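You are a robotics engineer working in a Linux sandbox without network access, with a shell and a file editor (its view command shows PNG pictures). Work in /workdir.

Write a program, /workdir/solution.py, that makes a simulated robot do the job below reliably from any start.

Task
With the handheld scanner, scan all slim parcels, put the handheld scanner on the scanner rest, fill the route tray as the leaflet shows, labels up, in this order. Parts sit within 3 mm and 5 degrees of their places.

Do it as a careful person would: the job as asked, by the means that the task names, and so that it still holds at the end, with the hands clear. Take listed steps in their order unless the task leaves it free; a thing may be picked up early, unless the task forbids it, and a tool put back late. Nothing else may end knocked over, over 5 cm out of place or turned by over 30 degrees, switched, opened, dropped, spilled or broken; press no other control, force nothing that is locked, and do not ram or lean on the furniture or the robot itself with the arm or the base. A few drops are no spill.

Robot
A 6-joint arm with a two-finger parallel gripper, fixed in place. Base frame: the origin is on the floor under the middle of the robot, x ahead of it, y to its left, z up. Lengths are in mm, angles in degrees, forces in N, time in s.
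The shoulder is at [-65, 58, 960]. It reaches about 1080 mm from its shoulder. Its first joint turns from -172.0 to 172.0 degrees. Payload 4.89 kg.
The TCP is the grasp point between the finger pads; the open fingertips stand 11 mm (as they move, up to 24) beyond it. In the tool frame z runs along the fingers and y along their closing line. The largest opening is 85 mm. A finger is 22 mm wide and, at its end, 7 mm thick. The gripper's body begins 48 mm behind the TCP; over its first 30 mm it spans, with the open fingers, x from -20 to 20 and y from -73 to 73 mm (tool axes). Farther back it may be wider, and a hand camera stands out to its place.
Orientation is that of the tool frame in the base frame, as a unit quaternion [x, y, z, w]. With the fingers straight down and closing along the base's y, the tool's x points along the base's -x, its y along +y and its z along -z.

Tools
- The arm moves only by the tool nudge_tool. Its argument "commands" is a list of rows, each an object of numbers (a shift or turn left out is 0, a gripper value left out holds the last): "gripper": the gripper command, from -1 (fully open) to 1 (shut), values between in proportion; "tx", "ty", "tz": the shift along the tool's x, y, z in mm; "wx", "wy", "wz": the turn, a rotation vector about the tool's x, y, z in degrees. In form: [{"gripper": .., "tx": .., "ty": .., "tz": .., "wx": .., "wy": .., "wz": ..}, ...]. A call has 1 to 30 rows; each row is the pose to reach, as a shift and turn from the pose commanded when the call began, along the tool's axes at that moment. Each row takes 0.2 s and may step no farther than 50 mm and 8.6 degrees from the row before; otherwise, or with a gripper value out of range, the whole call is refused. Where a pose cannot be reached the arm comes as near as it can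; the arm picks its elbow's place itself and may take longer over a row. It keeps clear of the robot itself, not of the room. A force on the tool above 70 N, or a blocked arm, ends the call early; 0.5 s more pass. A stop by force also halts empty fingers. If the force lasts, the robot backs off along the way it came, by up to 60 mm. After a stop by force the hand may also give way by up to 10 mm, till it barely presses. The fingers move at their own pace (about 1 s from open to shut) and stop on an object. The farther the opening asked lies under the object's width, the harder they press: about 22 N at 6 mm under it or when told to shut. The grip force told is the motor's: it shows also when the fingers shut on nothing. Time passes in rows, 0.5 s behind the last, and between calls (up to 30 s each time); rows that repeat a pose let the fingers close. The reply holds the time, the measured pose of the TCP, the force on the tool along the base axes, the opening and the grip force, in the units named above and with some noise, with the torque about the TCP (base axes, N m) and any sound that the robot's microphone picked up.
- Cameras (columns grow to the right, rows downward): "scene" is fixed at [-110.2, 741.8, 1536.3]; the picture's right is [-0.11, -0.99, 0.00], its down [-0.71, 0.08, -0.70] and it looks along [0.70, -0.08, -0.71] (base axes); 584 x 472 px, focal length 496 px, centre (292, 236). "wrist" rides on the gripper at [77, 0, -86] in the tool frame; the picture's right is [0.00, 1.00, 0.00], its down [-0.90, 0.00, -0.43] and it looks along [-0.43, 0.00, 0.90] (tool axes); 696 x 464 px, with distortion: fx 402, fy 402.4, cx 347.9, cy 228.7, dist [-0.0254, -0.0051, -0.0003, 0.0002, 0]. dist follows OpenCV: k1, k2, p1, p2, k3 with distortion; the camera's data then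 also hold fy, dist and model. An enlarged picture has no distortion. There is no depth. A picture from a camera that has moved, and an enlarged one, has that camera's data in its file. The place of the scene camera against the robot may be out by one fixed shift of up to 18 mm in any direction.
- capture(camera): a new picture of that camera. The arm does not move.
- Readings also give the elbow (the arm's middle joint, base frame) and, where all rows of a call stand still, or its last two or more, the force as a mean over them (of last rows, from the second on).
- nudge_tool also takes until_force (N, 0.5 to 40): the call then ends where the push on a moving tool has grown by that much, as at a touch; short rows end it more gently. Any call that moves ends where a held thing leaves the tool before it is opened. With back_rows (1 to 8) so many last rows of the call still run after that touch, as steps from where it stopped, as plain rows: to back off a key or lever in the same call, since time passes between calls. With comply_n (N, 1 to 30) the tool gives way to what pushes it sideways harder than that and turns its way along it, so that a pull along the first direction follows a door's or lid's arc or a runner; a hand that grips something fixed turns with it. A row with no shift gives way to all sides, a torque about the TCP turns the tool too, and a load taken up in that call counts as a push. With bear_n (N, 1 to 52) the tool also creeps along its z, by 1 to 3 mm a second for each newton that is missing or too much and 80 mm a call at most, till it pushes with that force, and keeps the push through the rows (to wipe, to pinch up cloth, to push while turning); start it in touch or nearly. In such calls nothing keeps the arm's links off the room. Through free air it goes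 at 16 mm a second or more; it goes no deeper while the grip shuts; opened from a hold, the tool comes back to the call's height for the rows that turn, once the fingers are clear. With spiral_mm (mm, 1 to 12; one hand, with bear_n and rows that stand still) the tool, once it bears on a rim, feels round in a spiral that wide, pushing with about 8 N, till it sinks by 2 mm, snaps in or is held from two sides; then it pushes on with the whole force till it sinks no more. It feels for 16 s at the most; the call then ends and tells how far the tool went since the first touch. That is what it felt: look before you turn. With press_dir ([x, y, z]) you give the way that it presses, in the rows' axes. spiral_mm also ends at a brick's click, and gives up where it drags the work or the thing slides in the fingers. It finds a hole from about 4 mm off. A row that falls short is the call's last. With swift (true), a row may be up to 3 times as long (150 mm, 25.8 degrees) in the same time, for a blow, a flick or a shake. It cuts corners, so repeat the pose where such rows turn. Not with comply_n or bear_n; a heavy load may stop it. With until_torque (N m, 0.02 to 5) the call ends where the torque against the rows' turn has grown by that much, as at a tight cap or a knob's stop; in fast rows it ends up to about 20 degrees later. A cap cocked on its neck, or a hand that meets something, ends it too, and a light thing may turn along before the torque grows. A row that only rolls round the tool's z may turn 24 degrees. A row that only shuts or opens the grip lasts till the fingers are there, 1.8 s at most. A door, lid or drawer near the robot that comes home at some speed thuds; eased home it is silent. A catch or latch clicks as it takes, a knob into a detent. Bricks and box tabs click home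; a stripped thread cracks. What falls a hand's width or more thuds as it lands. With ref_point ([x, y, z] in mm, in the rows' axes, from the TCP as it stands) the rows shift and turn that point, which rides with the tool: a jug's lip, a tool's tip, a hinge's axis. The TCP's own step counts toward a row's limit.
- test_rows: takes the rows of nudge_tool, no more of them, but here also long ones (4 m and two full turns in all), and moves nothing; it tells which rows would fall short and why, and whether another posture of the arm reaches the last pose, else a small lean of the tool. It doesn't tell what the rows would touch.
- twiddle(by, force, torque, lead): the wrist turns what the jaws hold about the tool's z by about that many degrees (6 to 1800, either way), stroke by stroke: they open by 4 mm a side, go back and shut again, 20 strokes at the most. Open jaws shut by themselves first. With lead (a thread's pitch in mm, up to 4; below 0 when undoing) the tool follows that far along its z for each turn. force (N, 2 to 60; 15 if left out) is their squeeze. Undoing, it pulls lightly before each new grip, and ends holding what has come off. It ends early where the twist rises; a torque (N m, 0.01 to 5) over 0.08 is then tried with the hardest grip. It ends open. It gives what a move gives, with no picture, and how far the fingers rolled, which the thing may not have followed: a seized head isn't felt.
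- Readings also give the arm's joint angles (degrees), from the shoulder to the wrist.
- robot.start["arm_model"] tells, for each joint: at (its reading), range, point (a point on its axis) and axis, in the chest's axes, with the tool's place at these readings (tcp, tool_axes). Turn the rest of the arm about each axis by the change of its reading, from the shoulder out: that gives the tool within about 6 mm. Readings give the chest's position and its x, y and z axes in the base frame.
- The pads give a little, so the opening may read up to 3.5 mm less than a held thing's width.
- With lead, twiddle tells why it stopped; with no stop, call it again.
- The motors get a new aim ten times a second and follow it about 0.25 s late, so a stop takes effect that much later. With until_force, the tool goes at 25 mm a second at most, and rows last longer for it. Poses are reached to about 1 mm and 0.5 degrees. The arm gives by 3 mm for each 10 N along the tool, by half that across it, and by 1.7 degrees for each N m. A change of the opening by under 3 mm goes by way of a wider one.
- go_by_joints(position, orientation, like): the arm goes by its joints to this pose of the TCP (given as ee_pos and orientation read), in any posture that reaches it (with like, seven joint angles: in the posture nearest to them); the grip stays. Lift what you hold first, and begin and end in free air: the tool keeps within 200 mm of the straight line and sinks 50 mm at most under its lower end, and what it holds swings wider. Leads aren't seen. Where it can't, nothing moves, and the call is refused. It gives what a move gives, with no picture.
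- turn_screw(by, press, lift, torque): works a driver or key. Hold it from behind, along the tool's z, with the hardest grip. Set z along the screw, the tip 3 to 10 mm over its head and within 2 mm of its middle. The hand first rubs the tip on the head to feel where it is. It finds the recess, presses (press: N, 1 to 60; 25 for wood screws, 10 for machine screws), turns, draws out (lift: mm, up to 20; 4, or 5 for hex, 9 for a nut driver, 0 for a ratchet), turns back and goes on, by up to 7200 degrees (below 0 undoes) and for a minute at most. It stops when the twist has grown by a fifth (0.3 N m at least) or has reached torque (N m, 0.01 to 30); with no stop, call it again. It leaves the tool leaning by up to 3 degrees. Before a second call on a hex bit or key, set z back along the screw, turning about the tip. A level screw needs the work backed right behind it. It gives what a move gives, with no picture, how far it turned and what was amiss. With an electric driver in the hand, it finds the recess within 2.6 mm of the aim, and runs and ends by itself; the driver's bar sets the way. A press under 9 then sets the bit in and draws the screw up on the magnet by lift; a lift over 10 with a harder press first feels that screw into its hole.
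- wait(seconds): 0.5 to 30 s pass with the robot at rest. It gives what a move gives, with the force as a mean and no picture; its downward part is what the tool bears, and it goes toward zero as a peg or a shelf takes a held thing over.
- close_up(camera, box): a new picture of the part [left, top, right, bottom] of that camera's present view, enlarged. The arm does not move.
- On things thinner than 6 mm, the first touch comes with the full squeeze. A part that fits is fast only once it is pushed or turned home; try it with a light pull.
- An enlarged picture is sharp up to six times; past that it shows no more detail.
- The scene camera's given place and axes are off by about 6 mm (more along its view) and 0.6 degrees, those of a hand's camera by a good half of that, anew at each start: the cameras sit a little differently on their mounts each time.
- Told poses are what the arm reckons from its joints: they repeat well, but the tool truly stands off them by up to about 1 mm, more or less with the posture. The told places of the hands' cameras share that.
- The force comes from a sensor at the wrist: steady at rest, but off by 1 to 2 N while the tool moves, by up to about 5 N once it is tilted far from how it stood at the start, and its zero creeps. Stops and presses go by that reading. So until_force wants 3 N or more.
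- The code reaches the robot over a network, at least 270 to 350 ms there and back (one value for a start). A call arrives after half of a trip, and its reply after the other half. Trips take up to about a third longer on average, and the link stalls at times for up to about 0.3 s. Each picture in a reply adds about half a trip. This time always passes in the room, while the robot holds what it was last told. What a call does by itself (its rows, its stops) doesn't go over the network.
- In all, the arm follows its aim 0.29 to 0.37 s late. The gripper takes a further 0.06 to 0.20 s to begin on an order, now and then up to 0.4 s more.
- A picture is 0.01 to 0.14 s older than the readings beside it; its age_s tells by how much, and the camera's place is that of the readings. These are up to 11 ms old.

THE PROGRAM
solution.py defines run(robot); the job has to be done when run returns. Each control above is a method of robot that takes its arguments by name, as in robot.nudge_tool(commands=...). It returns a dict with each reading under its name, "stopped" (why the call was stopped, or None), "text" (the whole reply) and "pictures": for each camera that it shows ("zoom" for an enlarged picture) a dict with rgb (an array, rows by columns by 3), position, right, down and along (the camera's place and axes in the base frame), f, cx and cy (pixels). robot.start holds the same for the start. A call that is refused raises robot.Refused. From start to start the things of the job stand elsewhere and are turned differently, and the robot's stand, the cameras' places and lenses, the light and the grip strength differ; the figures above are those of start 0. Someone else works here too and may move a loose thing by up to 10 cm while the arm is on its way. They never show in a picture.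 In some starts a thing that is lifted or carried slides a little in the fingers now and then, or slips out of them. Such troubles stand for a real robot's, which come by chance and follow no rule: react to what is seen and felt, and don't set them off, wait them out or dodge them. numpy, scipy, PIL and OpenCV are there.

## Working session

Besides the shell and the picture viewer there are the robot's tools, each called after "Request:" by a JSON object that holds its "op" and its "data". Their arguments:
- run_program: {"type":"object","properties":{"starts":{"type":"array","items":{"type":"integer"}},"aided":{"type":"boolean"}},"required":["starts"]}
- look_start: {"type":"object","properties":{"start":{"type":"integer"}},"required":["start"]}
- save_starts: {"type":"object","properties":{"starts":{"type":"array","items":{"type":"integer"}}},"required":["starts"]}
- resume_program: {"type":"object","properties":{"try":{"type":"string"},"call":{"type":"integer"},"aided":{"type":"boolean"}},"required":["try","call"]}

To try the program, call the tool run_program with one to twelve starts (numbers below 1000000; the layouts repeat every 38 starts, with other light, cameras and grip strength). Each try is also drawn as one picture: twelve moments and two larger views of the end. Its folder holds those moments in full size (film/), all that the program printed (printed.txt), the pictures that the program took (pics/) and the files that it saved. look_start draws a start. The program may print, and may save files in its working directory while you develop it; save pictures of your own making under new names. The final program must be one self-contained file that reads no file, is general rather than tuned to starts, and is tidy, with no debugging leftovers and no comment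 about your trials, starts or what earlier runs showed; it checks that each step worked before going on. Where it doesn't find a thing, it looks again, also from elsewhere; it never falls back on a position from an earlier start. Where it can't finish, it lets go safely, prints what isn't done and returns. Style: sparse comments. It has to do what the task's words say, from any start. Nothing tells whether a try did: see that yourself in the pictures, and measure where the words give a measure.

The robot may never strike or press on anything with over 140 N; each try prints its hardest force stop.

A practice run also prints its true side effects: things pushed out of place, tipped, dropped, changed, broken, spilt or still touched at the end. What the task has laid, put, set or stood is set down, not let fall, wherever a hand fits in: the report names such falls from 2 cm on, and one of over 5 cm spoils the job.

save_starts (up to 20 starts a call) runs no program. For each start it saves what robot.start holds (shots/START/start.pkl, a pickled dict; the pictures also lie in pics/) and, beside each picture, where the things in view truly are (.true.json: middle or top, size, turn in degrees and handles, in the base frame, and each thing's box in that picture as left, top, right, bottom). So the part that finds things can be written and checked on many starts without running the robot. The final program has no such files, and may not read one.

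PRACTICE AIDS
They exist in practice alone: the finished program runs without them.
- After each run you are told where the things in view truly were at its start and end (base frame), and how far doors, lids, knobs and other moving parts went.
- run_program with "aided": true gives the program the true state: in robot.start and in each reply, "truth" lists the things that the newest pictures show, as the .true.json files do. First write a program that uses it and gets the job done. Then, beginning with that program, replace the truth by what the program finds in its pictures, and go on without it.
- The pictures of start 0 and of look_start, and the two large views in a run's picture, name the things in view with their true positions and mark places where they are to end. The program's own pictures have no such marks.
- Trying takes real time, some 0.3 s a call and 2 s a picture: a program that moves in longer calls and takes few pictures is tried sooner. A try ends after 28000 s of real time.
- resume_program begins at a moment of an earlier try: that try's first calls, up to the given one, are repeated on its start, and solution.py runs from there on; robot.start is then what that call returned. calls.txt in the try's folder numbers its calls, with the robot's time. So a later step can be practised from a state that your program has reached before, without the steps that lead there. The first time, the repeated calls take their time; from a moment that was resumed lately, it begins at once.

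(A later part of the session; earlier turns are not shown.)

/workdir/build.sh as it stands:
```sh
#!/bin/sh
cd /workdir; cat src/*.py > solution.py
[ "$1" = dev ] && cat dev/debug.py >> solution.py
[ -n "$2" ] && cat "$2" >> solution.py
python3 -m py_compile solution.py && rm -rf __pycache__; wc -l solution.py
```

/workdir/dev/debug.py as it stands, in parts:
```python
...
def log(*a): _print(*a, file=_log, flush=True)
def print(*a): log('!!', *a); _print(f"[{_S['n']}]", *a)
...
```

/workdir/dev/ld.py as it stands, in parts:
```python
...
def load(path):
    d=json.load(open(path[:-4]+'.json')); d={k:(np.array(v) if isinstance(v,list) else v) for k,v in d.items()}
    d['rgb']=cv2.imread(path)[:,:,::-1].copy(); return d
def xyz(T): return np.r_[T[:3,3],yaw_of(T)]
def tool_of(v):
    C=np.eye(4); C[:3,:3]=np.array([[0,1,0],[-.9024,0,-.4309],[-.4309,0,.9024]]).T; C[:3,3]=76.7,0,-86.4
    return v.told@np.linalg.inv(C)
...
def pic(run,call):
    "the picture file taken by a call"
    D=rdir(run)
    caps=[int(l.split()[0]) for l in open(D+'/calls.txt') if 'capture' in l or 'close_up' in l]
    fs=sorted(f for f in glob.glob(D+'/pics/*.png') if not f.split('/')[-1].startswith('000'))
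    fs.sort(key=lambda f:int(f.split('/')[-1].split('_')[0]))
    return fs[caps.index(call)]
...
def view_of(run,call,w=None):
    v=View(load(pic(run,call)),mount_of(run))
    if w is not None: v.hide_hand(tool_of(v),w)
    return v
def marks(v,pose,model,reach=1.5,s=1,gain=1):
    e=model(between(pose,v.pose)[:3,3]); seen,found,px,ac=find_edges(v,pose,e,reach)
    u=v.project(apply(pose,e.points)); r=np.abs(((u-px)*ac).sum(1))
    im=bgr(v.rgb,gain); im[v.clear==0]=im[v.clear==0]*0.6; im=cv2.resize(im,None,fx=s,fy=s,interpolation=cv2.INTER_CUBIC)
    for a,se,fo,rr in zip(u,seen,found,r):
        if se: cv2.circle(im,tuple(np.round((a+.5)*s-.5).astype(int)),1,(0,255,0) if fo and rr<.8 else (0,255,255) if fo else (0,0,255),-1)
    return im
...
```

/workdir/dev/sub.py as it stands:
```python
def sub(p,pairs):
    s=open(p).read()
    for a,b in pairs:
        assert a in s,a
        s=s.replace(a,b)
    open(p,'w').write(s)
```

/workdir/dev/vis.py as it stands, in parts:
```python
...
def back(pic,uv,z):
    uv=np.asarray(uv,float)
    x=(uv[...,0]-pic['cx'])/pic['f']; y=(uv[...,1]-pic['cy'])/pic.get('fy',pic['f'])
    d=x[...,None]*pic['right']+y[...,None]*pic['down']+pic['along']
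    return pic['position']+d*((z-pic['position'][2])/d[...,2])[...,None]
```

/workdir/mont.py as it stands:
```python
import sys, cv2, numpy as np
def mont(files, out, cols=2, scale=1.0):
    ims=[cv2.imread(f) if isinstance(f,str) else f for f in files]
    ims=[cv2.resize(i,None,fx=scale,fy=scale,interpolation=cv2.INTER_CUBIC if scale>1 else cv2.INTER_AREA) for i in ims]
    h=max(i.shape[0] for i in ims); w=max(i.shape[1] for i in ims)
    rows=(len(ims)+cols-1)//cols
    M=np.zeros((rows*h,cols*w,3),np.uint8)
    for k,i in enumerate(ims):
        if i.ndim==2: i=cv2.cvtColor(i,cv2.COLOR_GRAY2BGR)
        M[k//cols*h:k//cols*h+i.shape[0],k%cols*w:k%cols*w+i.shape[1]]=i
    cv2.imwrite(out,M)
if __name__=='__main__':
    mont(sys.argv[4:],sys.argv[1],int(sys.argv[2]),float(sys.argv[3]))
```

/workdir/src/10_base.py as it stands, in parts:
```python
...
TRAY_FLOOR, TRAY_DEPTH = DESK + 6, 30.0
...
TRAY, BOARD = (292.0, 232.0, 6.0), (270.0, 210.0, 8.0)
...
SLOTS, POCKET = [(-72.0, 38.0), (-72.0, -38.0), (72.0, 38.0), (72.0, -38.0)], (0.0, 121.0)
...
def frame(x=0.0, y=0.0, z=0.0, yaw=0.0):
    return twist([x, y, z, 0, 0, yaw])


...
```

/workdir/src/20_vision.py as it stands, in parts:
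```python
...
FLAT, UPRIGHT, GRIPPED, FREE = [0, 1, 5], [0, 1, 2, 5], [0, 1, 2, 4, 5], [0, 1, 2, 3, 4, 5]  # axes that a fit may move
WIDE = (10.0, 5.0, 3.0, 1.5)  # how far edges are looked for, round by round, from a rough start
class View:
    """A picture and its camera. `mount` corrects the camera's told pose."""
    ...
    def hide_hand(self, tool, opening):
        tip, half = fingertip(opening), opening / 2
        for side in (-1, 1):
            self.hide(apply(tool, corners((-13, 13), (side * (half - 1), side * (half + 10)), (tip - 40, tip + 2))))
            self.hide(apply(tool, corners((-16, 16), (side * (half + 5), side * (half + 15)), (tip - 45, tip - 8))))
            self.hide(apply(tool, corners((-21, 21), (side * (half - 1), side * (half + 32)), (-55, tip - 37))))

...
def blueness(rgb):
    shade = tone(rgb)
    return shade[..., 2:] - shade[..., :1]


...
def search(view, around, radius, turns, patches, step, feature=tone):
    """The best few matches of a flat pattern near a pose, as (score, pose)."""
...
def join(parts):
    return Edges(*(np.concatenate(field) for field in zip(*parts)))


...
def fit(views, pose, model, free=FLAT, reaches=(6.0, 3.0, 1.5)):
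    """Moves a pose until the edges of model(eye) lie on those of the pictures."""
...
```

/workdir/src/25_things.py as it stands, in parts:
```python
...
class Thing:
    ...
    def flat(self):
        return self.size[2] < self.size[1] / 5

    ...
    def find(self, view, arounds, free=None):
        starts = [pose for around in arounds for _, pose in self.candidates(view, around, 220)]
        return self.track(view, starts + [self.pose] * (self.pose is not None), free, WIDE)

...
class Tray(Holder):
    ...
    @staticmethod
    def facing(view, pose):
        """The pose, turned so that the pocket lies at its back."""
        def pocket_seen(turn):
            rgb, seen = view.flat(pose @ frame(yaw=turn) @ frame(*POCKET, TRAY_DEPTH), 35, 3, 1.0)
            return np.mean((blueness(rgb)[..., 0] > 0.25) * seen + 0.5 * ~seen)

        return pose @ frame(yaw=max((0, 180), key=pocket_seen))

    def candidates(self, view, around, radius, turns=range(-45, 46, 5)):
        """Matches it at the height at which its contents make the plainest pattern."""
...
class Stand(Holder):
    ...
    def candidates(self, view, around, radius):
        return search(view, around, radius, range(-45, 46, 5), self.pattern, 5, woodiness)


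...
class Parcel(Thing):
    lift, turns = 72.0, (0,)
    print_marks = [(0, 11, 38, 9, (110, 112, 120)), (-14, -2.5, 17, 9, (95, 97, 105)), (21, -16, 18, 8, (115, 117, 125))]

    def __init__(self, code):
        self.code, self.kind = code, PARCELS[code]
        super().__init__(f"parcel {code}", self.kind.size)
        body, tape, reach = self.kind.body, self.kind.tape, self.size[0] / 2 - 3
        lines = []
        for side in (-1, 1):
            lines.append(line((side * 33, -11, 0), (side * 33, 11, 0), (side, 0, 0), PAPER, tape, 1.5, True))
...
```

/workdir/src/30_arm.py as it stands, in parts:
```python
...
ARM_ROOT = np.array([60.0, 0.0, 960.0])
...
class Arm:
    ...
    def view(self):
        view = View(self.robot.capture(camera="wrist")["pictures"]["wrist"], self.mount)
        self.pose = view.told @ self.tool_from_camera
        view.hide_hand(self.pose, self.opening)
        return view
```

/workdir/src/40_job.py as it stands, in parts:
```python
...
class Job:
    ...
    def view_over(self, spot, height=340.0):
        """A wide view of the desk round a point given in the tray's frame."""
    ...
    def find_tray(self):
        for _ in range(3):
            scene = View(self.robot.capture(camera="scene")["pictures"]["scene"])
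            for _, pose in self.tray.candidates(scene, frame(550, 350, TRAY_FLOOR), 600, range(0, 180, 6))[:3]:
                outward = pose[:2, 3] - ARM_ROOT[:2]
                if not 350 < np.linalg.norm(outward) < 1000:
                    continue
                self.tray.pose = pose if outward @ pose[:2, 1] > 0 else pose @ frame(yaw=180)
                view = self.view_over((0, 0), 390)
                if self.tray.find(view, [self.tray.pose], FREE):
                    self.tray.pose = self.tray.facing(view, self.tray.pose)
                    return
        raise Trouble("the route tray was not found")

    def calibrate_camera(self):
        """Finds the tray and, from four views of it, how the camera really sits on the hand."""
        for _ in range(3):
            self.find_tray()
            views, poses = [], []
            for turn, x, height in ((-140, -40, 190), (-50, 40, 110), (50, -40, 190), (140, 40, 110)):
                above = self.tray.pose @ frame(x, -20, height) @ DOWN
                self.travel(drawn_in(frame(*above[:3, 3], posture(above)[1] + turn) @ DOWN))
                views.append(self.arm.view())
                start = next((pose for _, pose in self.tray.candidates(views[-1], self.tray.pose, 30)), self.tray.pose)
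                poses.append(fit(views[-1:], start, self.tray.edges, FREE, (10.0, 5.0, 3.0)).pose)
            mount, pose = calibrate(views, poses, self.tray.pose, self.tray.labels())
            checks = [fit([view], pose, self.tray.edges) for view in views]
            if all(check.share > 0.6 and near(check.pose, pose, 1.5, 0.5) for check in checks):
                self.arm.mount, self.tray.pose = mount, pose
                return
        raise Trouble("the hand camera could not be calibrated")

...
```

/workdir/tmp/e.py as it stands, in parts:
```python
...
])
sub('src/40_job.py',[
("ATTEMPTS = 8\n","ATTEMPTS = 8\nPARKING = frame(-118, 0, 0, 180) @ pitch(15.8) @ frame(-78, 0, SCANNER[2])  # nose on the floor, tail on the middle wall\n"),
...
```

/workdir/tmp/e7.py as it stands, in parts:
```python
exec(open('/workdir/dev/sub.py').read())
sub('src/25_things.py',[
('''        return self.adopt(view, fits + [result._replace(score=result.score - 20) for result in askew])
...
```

View /workdir/runs/048_start117/film.png

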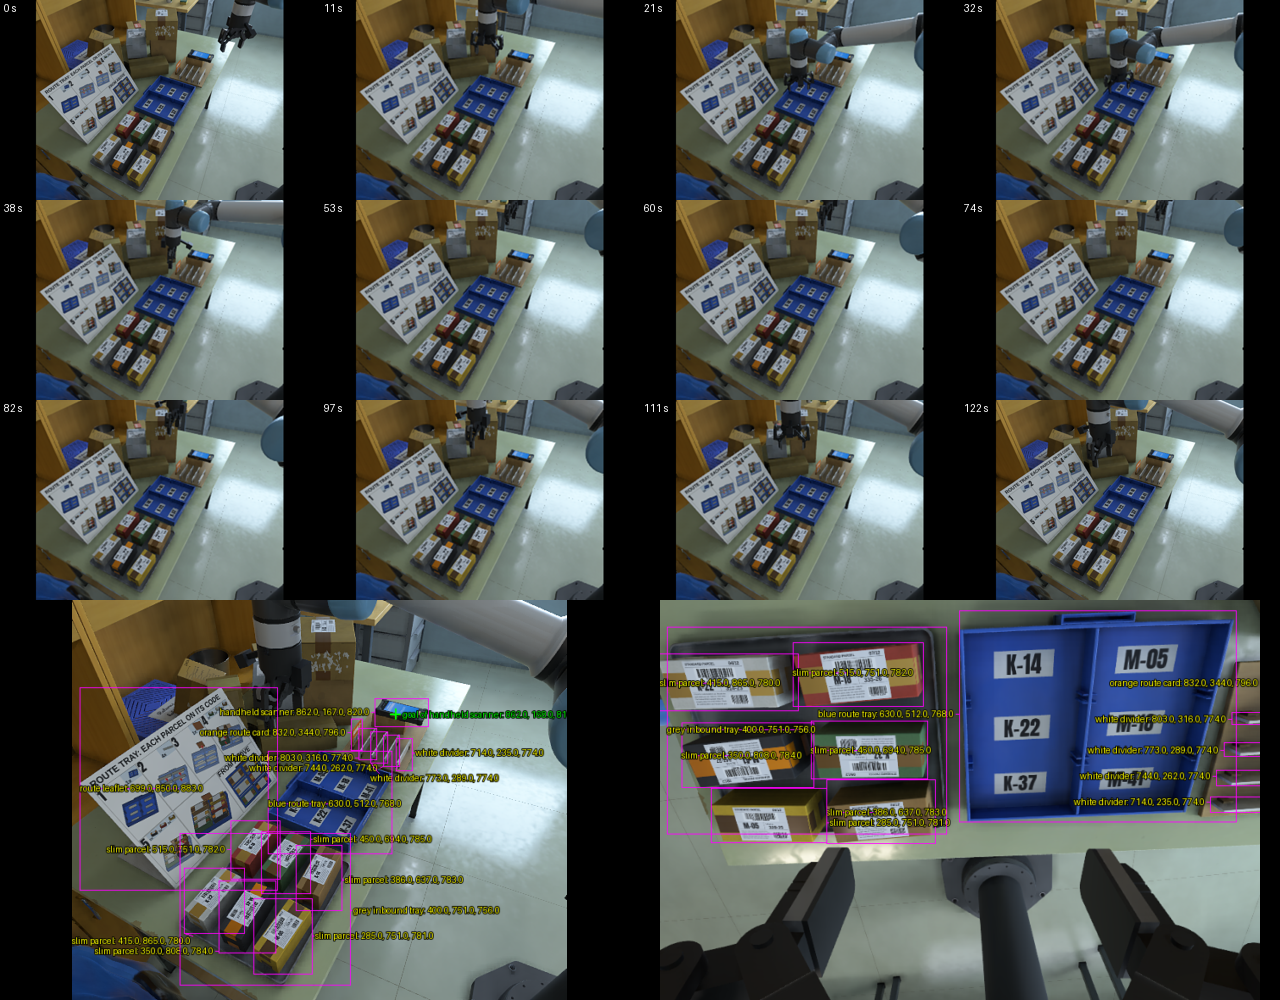

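```bash
cd /workdir && python3 - <<'E'
import sys; sys.path.insert(0,'dev')
from ld import *
t=Tray('t',TRAY)
v=View(load(pic('048_start117',3))); v.hide_hand(tool_of(v),85)
P=frame(621.87,507.68,756,-49.23)
a=marks(v,P,t.edges,1.5,1)
for turn in (0,180):
    rgb,seen=v.flat(P@frame(yaw=turn)@frame(*POCKET,TRAY_DEPTH),35,3,1.0); print(turn,np.mean((blueness(rgb)[...,0]>.25)*seen+.5*~seen),seen.mean())
ims=[a,cv2.imread(pic('048_start114',133)),cv2.imread(pic('048_start114',135))]
for l in open('runs/048_start90/calls.txt'):
    if 'capture' in l and 150<int(l.split()[0])<162: print(l.strip()); ims.append(cv2.imread(pic('048_start90',int(l.split()[0]))))
ims=ims[:6]
while len(ims)<6: ims.append(ims[0]*0)
cv2.imwrite('tmp/v.png',np.vstack([np.hstack(ims[i:i+2]) for i in (0,2,4)]))
E
sed -n '/DROP parcel/,$p' runs/048_start90/log.txt | cut -c1-190 | head -8
```

```text
0 1.0 1.0
180 0.056338028169014086 1.0
151 318.7 s capture
157 333.1 s capture
159 338.4 s capture
161 343.4 s capture
  DROP parcel K-37 row 12/31
!! parcel K-37: DROPPED
    [154] shut w=0.0 f=23.7
    [157] track parcel K-37 FAIL d=[-2.02  3.08 -4.86  0.   -0.    2.05] share=1.00 n=128 at [585.4  679.97 811.14 -46.64]
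    [159] track parcel K-37 FAIL d=[-0.94 -0.18 -2.22  0.   -0.    3.03] share=0.99 n=127 at [455.92 566.23 813.78 -45.66]
    [161] track parcel K-37 FAIL d=[-0.68  1.18 -4.68  0.   -0.    1.99] share=1.00 n=128 at [585.57 679.82 811.32 -46.7 ]
    [163] track parcel K-37 FAIL d=[ 0.67  0.01 -2.43  0.   -0.    3.  ] share=1.00 n=128 at [455.81 566.65 813.57 -45.69]
    [165] track parcel K-37 FAIL d=[-2.5  -0.66 -1.14  0.   -0.    3.01] share=1.00 n=128 at [420.87 737.19 814.86 -45.68]
```

View /workdir/tmp/v.png

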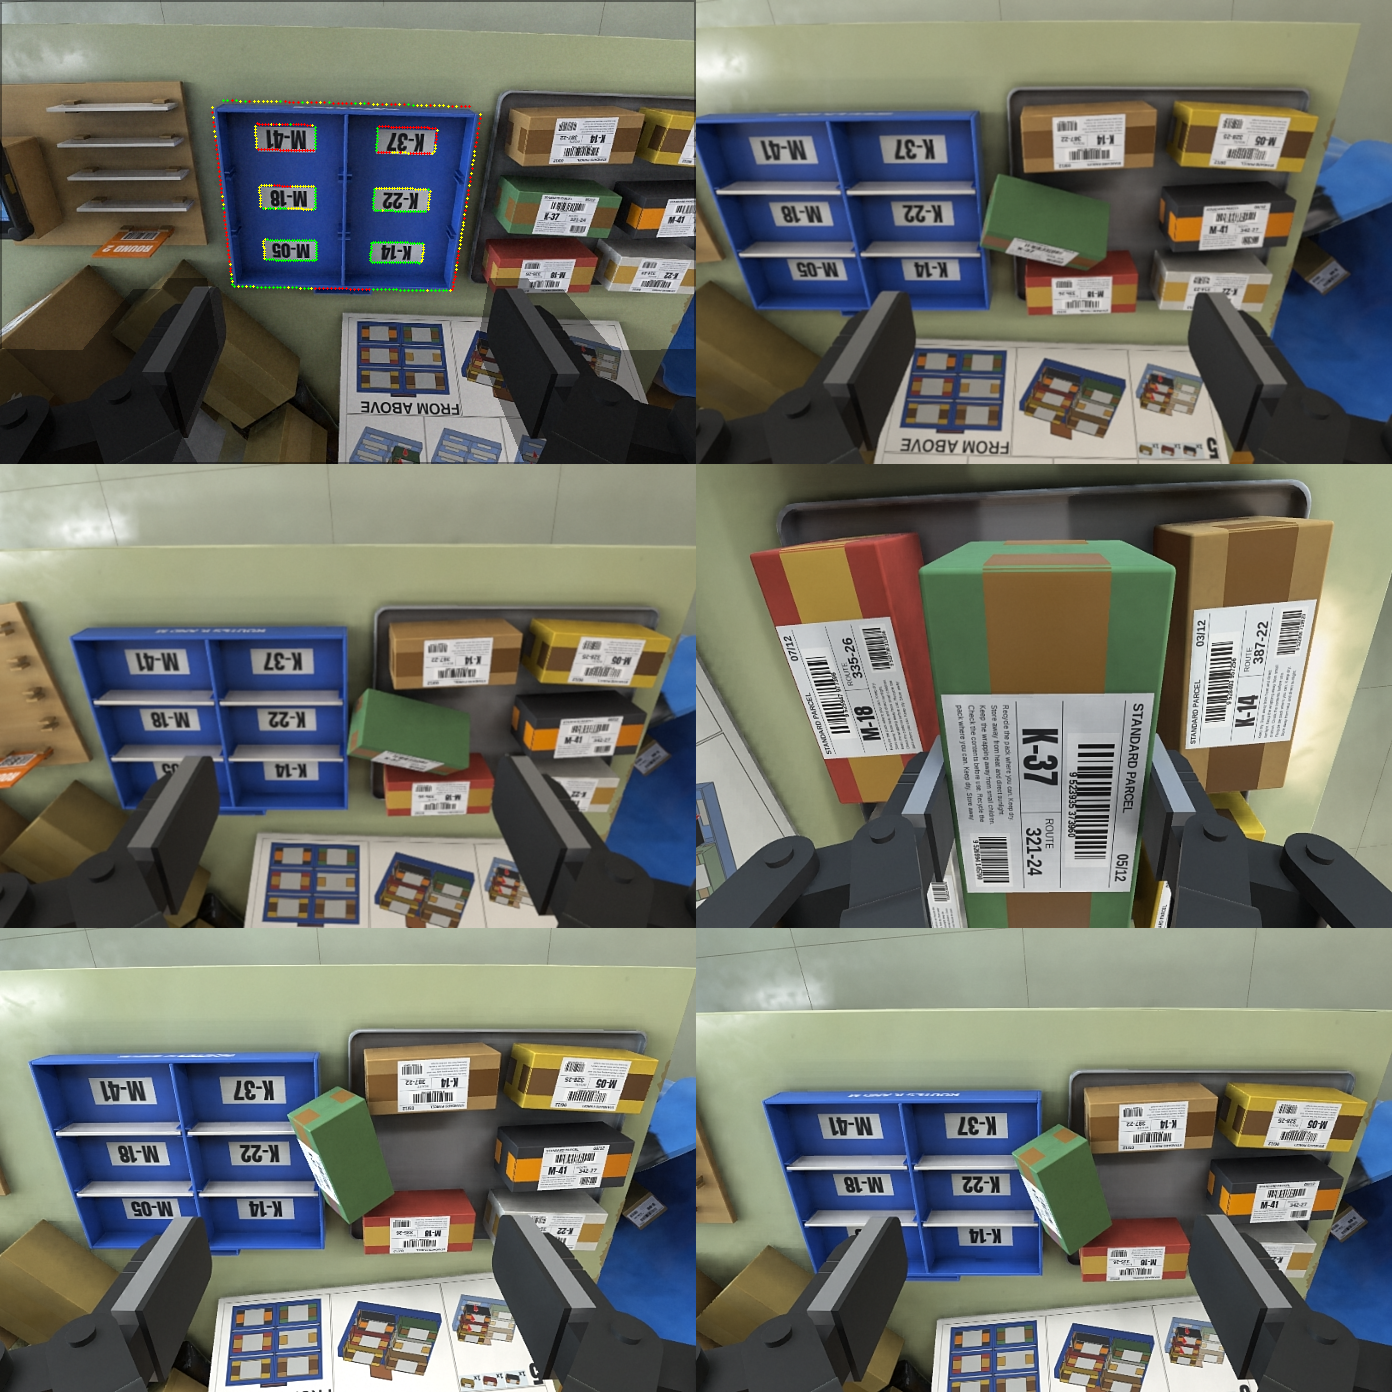

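```bash
cd /workdir && head -14 runs/048_start117/calls.txt; python3 - <<'E'
import sys; sys.path.insert(0,'dev')
from ld import *
R='048_start117'
t=Tray('t',TRAY)
sc=View(load(pic(R,1)))
C=t.candidates(sc,frame(550,350,TRAY_FLOOR),600,range(0,180,6))[:3]
for s,p in C: print(s,xyz(p))
pose=C[0][1]; outward=pose[:2,3]-ARM_ROOT[:2]
t.pose=pose if outward@pose[:2,1]>0 else pose@frame(yaw=180)
v=View(load(pic(R,3))); v.hide_hand(tool_of(v),85)
for s,p in t.candidates(v,t.pose,220):
    r=fit([v],p,t.edges,FREE,WIDE); print(round(s,2),xyz(p),'->',xyz(r.pose),r.pose[2,:3],round(r.share,2),r.count,r.score)
print(t.find(v,[t.pose],FREE),xyz(t.pose))
print(xyz(t.facing(v,t.pose)))
for turn in (0,180):
    rgb,seen=v.flat(t.pose@frame(yaw=turn)@frame(*POCKET,TRAY_DEPTH),35,3,1.0); print(turn,np.mean((blueness(rgb)[...,0]>.25)*seen+.5*~seen),seen.mean())
E
```

```text
1 0.2 s capture
2 4.6 s nudge_tool
3 4.9 s capture
4 10.9 s nudge_tool
5 15.1 s nudge_tool
6 15.5 s capture
7 20.8 s nudge_tool
8 21.2 s capture
9 26.6 s nudge_tool
10 26.9 s capture
11 32.2 s nudge_tool
12 32.6 s capture
13 38.4 s nudge_tool
14 43.6 s nudge_tool
0.50009394 [613.29 503.88 756.   132.  ]
0.34847248 [709.65 396.86 756.   132.  ]
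0.34168345 [666.8  552.05 756.   132.  ]
0.65 [626.23 507.45 756.   -48.  ] -> [624.91 510.31 748.95 -49.12] [ 0. -0.  1.] 0.94 522 492
0.41 [675.27 551.61 756.   -48.  ] -> [682.45 560.2  748.23 -49.11] [ 0.   -0.01  1.  ] 0.48 301 50
0.35 [698.49 427.19 756.   -48.  ] -> [697.74 424.34 754.98 -49.12] [ 0.04 -0.03  1.  ] 0.39 233 -71
0.33 [572.72 459.27 756.   -48.  ] -> [567.45 460.77 748.6  -49.16] [ 0. -0.  1.] 0.53 315 78
0.3 [638.31 538.14 756.   -28.  ] -> [639.63 539.7  750.34 -28.11] [0.08 0.05 1.  ] 0.21 124 -304
0.3 [531.42 622.49 756.   -53.  ] -> [532.56 623.53 747.97 -51.07] [-0.07  0.05  1.  ] 0.41 237 -56
True [624.91 510.31 756.   -49.12]
[624.91 510.31 756.   130.88]
0 0.42857142857142855 1.0
180 0.5975855130784709 1.0
```

```bash
cd /workdir && python3 - <<'E'
import sys; sys.path.insert(0,'dev')
from sub import sub
sub('src/25_things.py',[
('''    def facing(view, pose):
        """The pose, turned so that the pocket lies at its back."""
        def pocket_seen(turn):
            rgb, seen = view.flat(pose @ frame(yaw=turn) @ frame(*POCKET, TRAY_DEPTH), 35, 3, 1.0)
            return np.mean((blueness(rgb)[..., 0] > 0.25) * seen + 0.5 * ~seen)
''','''    def facing(views, pose):
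        """The pose, turned so that the pocket lies at its back."""
        def pocket_seen(turn):
            mouth = pose @ frame(yaw=turn) @ frame(POCKET[0], POCKET[1] + 2, TRAY_DEPTH)
            strips = [view.flat(mouth, 35, 2, 1.0) for view in views]
            return np.mean([(blueness(rgb)[..., 0] > 0.25) * seen + 0.5 * ~seen for rgb, seen in strips])
'''),
])
sub('src/40_job.py',[
('''                view = self.view_over((0, 0), 390)
                if self.tray.find(view, [self.tray.pose], FREE):
                    self.tray.pose = self.tray.facing(view, self.tray.pose)
                    return
''','''                if self.tray.find(self.view_over((0, 0), 390), [self.tray.pose], FREE):
                    return
'''),
("self.arm.mount, self.tray.pose = mount, pose","self.arm.mount, self.tray.pose = mount, self.tray.facing(views, pose)")])
E
python3 - <<'E'
import sys,re; sys.path.insert(0,'/workdir/dev')
from ld import *
out=[]
for D in sorted(glob.glob('/workdir/runs/04[2378]_*')):
    R=D.split('/')[-1]
    l=[l for l in open(D+'/log.txt') if 'calibrate_camera' in l][0]
    n=int(re.search(r'\[(\d+)',l)[1]); p=[float(x) for x in re.search(r'tray \[(.*?)\]',l)[1].split()]
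    if p[3]>90: p[3]-=180
    caps=[int(l.split()[0]) for l in open(D+'/calls.txt') if 'capture' in l and int(l.split()[0])<=n][-4:]
    V=[view_of(R,c,85) for c in caps]; pose=frame(*p); s=[]
    for turn in (0,180):
        mouth = pose @ frame(yaw=turn) @ frame(POCKET[0], POCKET[1] + 2, TRAY_DEPTH)
        S=[v.flat(mouth,35,2,1.0) for v in V]
        s.append(np.mean([(blueness(rgb)[..., 0] > 0.25) * seen + 0.5 * ~seen for rgb, seen in S]))
    out.append(f'{R[9:]}:{s[0]:.2f}/{s[1]:.2f}')
print(' '.join(out))
sh={}
for D in sorted(glob.glob('/workdir/runs/04[2378]_*')):
    for l in open(D+'/log.txt'):
        m=re.search(r'track (\w+).*? ok .* share=(\S+) n=(\d+)',l)
        if m: sh.setdefault(m[1],[]).append(float(m[2]))
for k,v in sh.items(): print(k,len(v),np.sort(v)[:14])
E
```

```text
47:0.84/0.14 48:0.70/0.16 49:0.80/0.19 50:0.76/0.16 51:0.80/0.15 52:0.72/0.18 53:0.83/0.17 57:0.75/0.17 76:0.79/0.14 77:0.73/0.16 78:0.66/0.17 79:0.81/0.16 80:0.70/0.16 82:0.69/0.17 83:0.73/0.17 86:0.75/0.15 91:0.60/0.15 92:0.86/0.17 93:0.78/0.16 94:0.66/0.15 81:0.71/0.21 84:0.82/0.14 85:0.86/0.14 87:0.71/0.17 88:0.83/0.16 95:0.77/0.17 114:0.82/0.14 115:0.86/0.17 116:0.70/0.17 117:0.75/0.19 89:0.87/0.17 90:0.72/0.20
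route 1188 [0.37 0.37 0.38 0.4  0.41 0.41 0.42 0.42 0.42 0.42 0.42 0.42 0.42 0.42]
parcel 1112 [0.48 0.48 0.48 0.48 0.53 0.57 0.59 0.68 0.68 0.68 0.68 0.68 0.69 0.69]
stand 289 [0.45 0.48 0.5  0.5  0.52 0.53 0.55 0.55 0.56 0.56 0.57 0.58 0.59 0.6 ]
scanner 1012 [0.86 0.86 0.88 0.88 0.88 0.9  0.93 0.93 0.93 0.93 0.95 0.95 0.95 0.96]
divider 793 [0.62 0.65 0.67 0.67 0.71 0.76 0.76 0.77 0.77 0.78 0.81 0.82 0.82 0.82]
```

```bash
cd /workdir && grep -E "track parcel .* ok .*share=0\.[456]" runs/04[2378]_*/log.txt | cut -c6-190; sed -n '/DROP parcel K-37/,/DROP parcel K-22/p' runs/048_start115/log.txt | grep -n -B8 -A6 "not where" | cut -c1-170
```

```text
042_start50/log.txt:    [373] track parcel K-37 ok d=[-0.09 -0.31 -0.57 -0.    0.1  -0.05] share=0.68 n=83 at [466.63 708.96 888.38 -59.98]
042_start50/log.txt:    [446] track parcel M-41 ok d=[  0.07  -0.01 -10.07  -0.     0.21   0.14] share=0.68 n=89 at [651.95 439.09 877.82 -48.78]
042_start51/log.txt:    [454] track parcel M-05 ok d=[ 0.04 -0.02  0.    0.   -0.   -0.  ] share=0.68 n=110 at [248.46 715.66 808.46 -51.53]
042_start52/log.txt:    [370] track parcel K-22 ok d=[-0.01  0.37  0.    0.   -0.   -0.01] share=0.68 n=147 at [485.45 793.91 806.69 -50.69]
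042_start52/log.txt:    [376] track parcel K-22 ok d=[-0.01  0.01 -3.74 -0.01 -0.25  0.06] share=0.69 n=132 at [649.58 490.33 876.37 -48.78]
042_start57/log.txt:    [431] track parcel M-18 ok d=[-0.27  0.49 -3.51 -0.   -0.41 -0.  ] share=0.57 n=86 at [709.77 419.75 880.07 -48.34]
043_start77/log.txt:    [355] track parcel K-22 ok d=[ 0.59  0.52 -1.02  0.    0.44 -0.29] share=0.68 n=118 at [378.68 828.83 877.21 -51.26]
043_start78/log.txt:    [348] track parcel K-22 ok d=[ 0.07  0.25  0.    0.   -0.    0.06] share=0.59 n=150 at [414.16 793.65 806.21 -50.66]
043_start86/log.txt:    [474] track parcel K-22 ok d=[-0.14 -0.42  0.    0.    0.    0.01] share=0.69 n=111 at [612.67 596.09 808.95 131.03]
048_start114/log.txt:    [158] track parcel K-37 ok d=[ 4.64 -6.9  19.84  0.   -0.    4.81] share=0.48 n=62 at [ 863.1   250.13  891.84 -132.01]
048_start114/log.txt:    [175] track parcel K-37 ok d=[ 4.7  -6.69 19.96  0.   -0.    4.82] share=0.48 n=62 at [ 863.2   249.94  891.96 -132.  ]
048_start114/log.txt:    [190] track parcel K-37 ok d=[ 4.94 -6.92 20.26  0.   -0.    4.84] share=0.48 n=62 at [ 862.86  249.94  892.26 -131.98]
048_start114/log.txt:    [207] track parcel K-37 ok d=[ 2.49 -6.58 19.86  0.   -0.   -3.23] share=0.48 n=62 at [ 862.75  249.74  891.86 -132.05]
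048_start115/log.txt:    [132] track parcel K-22 ok d=[-17.75  -5.89  15.28   0.     0.     0.88] share=0.53 n=64 at [462.38 725.82 877.28  40.2 ]
21-    [148] feel step 5.0 left [ 0.08 -0.16  0.21] F=[ 0.2  0.2 -1.1] w=54.3
22-      [149 t=333] STOP stopped in row 6: the force on the tool changed by a F=[-0.4 -0.1 -1.5] at [486.4 475.9 815. ] w=54.3
23-    [149] feel step 2.0 left [ 0.18  0.14 30.01] F=[-0.4 -0.1 -1.5] w=54.3
24-    [152] track route tray ok d=[-0.36  0.11  0.    0.   -0.    0.02] share=0.69 n=486 at [591.98 472.6  756.   -48.7 ]
25-    [152] track parcel K-37 ok d=[-0.03  0.32  0.64  0.   -0.    0.11] share=0.93 n=122 at [487.58 476.77 818.64 -48.59]
26-  [152 t=337] sits: parcel K-37 True [-0.03  0.32  0.64  0.   -0.    0.11]
27-  [152 t=337] choose: parcel K-22 grip [-0.    1.45  2.7 ] z [ 0.   -0.07 -1.  ] x -1.0 place [-72.   0.  52.   0.   0.   0.]
28-    [156] track parcel K-22 FAIL d=[-5.29  3.93  5.06  0.9   3.9   3.91] share=0.19 n=57 at [455.8  725.4  882.34  44.08]
29:!! parcel K-22: it is not where it was seen
30-    [158] track parcel K-22 ok d=[-0.43  1.03 -0.56  0.   -0.   -1.95] share=0.97 n=135 at [379.69 829.46 805.44 -50.65]
31-    [158] track parcel K-14 ok d=[-0.41  0.62 -0.73  0.   -0.   -0.03] share=1.00 n=128 at [347.54 603.7  813.31 -45.26]
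32-    [158] track parcel M-41 ok d=[ 1.01 -1.28 -0.4   0.    0.    0.07] share=1.00 n=124 at [315.27 771.44 816.42 134.28]
33-    [158] track parcel M-18 ok d=[-0.63  0.53  0.65  0.   -0.    0.04] share=1.00 n=128 at [479.01 714.2  812.75 -46.71]
34-    [158] track parcel M-05 ok d=[-1.07  0.74 -0.85  0.   -0.    0.01] share=1.00 n=124 at [250.97 715.53 809.52 -51.73]
35-  [158 t=350] choose: parcel K-22 grip [-0.    1.45  2.7 ] z [ 0.   -0.07 -1.  ] x -1.0 place [-72.   0.  52.   0.   0.   0.]
```

```bash
cd /workdir && grep -hE "track parcel .* ok " runs/04[2378]_*/log.txt | sed -E 's/.*share=(\S+) n=([0-9]+).*/\2:\1/' | sort -n | head -40 | tr '\n' ' '
```

```text
51:1.00 58:1.00 62:0.48 62:0.48 62:0.48 62:0.48 64:0.53 67:1.00 68:1.00 78:0.98 79:1.00 79:1.00 81:0.89 81:0.93 81:0.98 82:0.95 82:1.00 82:1.00 83:0.68 83:0.89 83:0.93 83:0.95 83:0.97 84:0.91 84:0.93 84:0.95 84:0.98 85:0.91 85:0.93 85:0.95 85:0.98 85:1.00 85:1.00 85:1.00 85:1.00 85:1.00 86:0.57 86:0.91 86:0.93 86:0.95 
```

```bash
cd /workdir && python3 - <<'E'
import sys; sys.path.insert(0,'dev')
from sub import sub
sub('src/25_things.py',[("    lift, turns = 72.0, (0,)\n","    least, lift, turns = (0.55, 30), 72.0, (0,)\n")])
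E
./build.sh dev
```

```text
1451 solution.py
```

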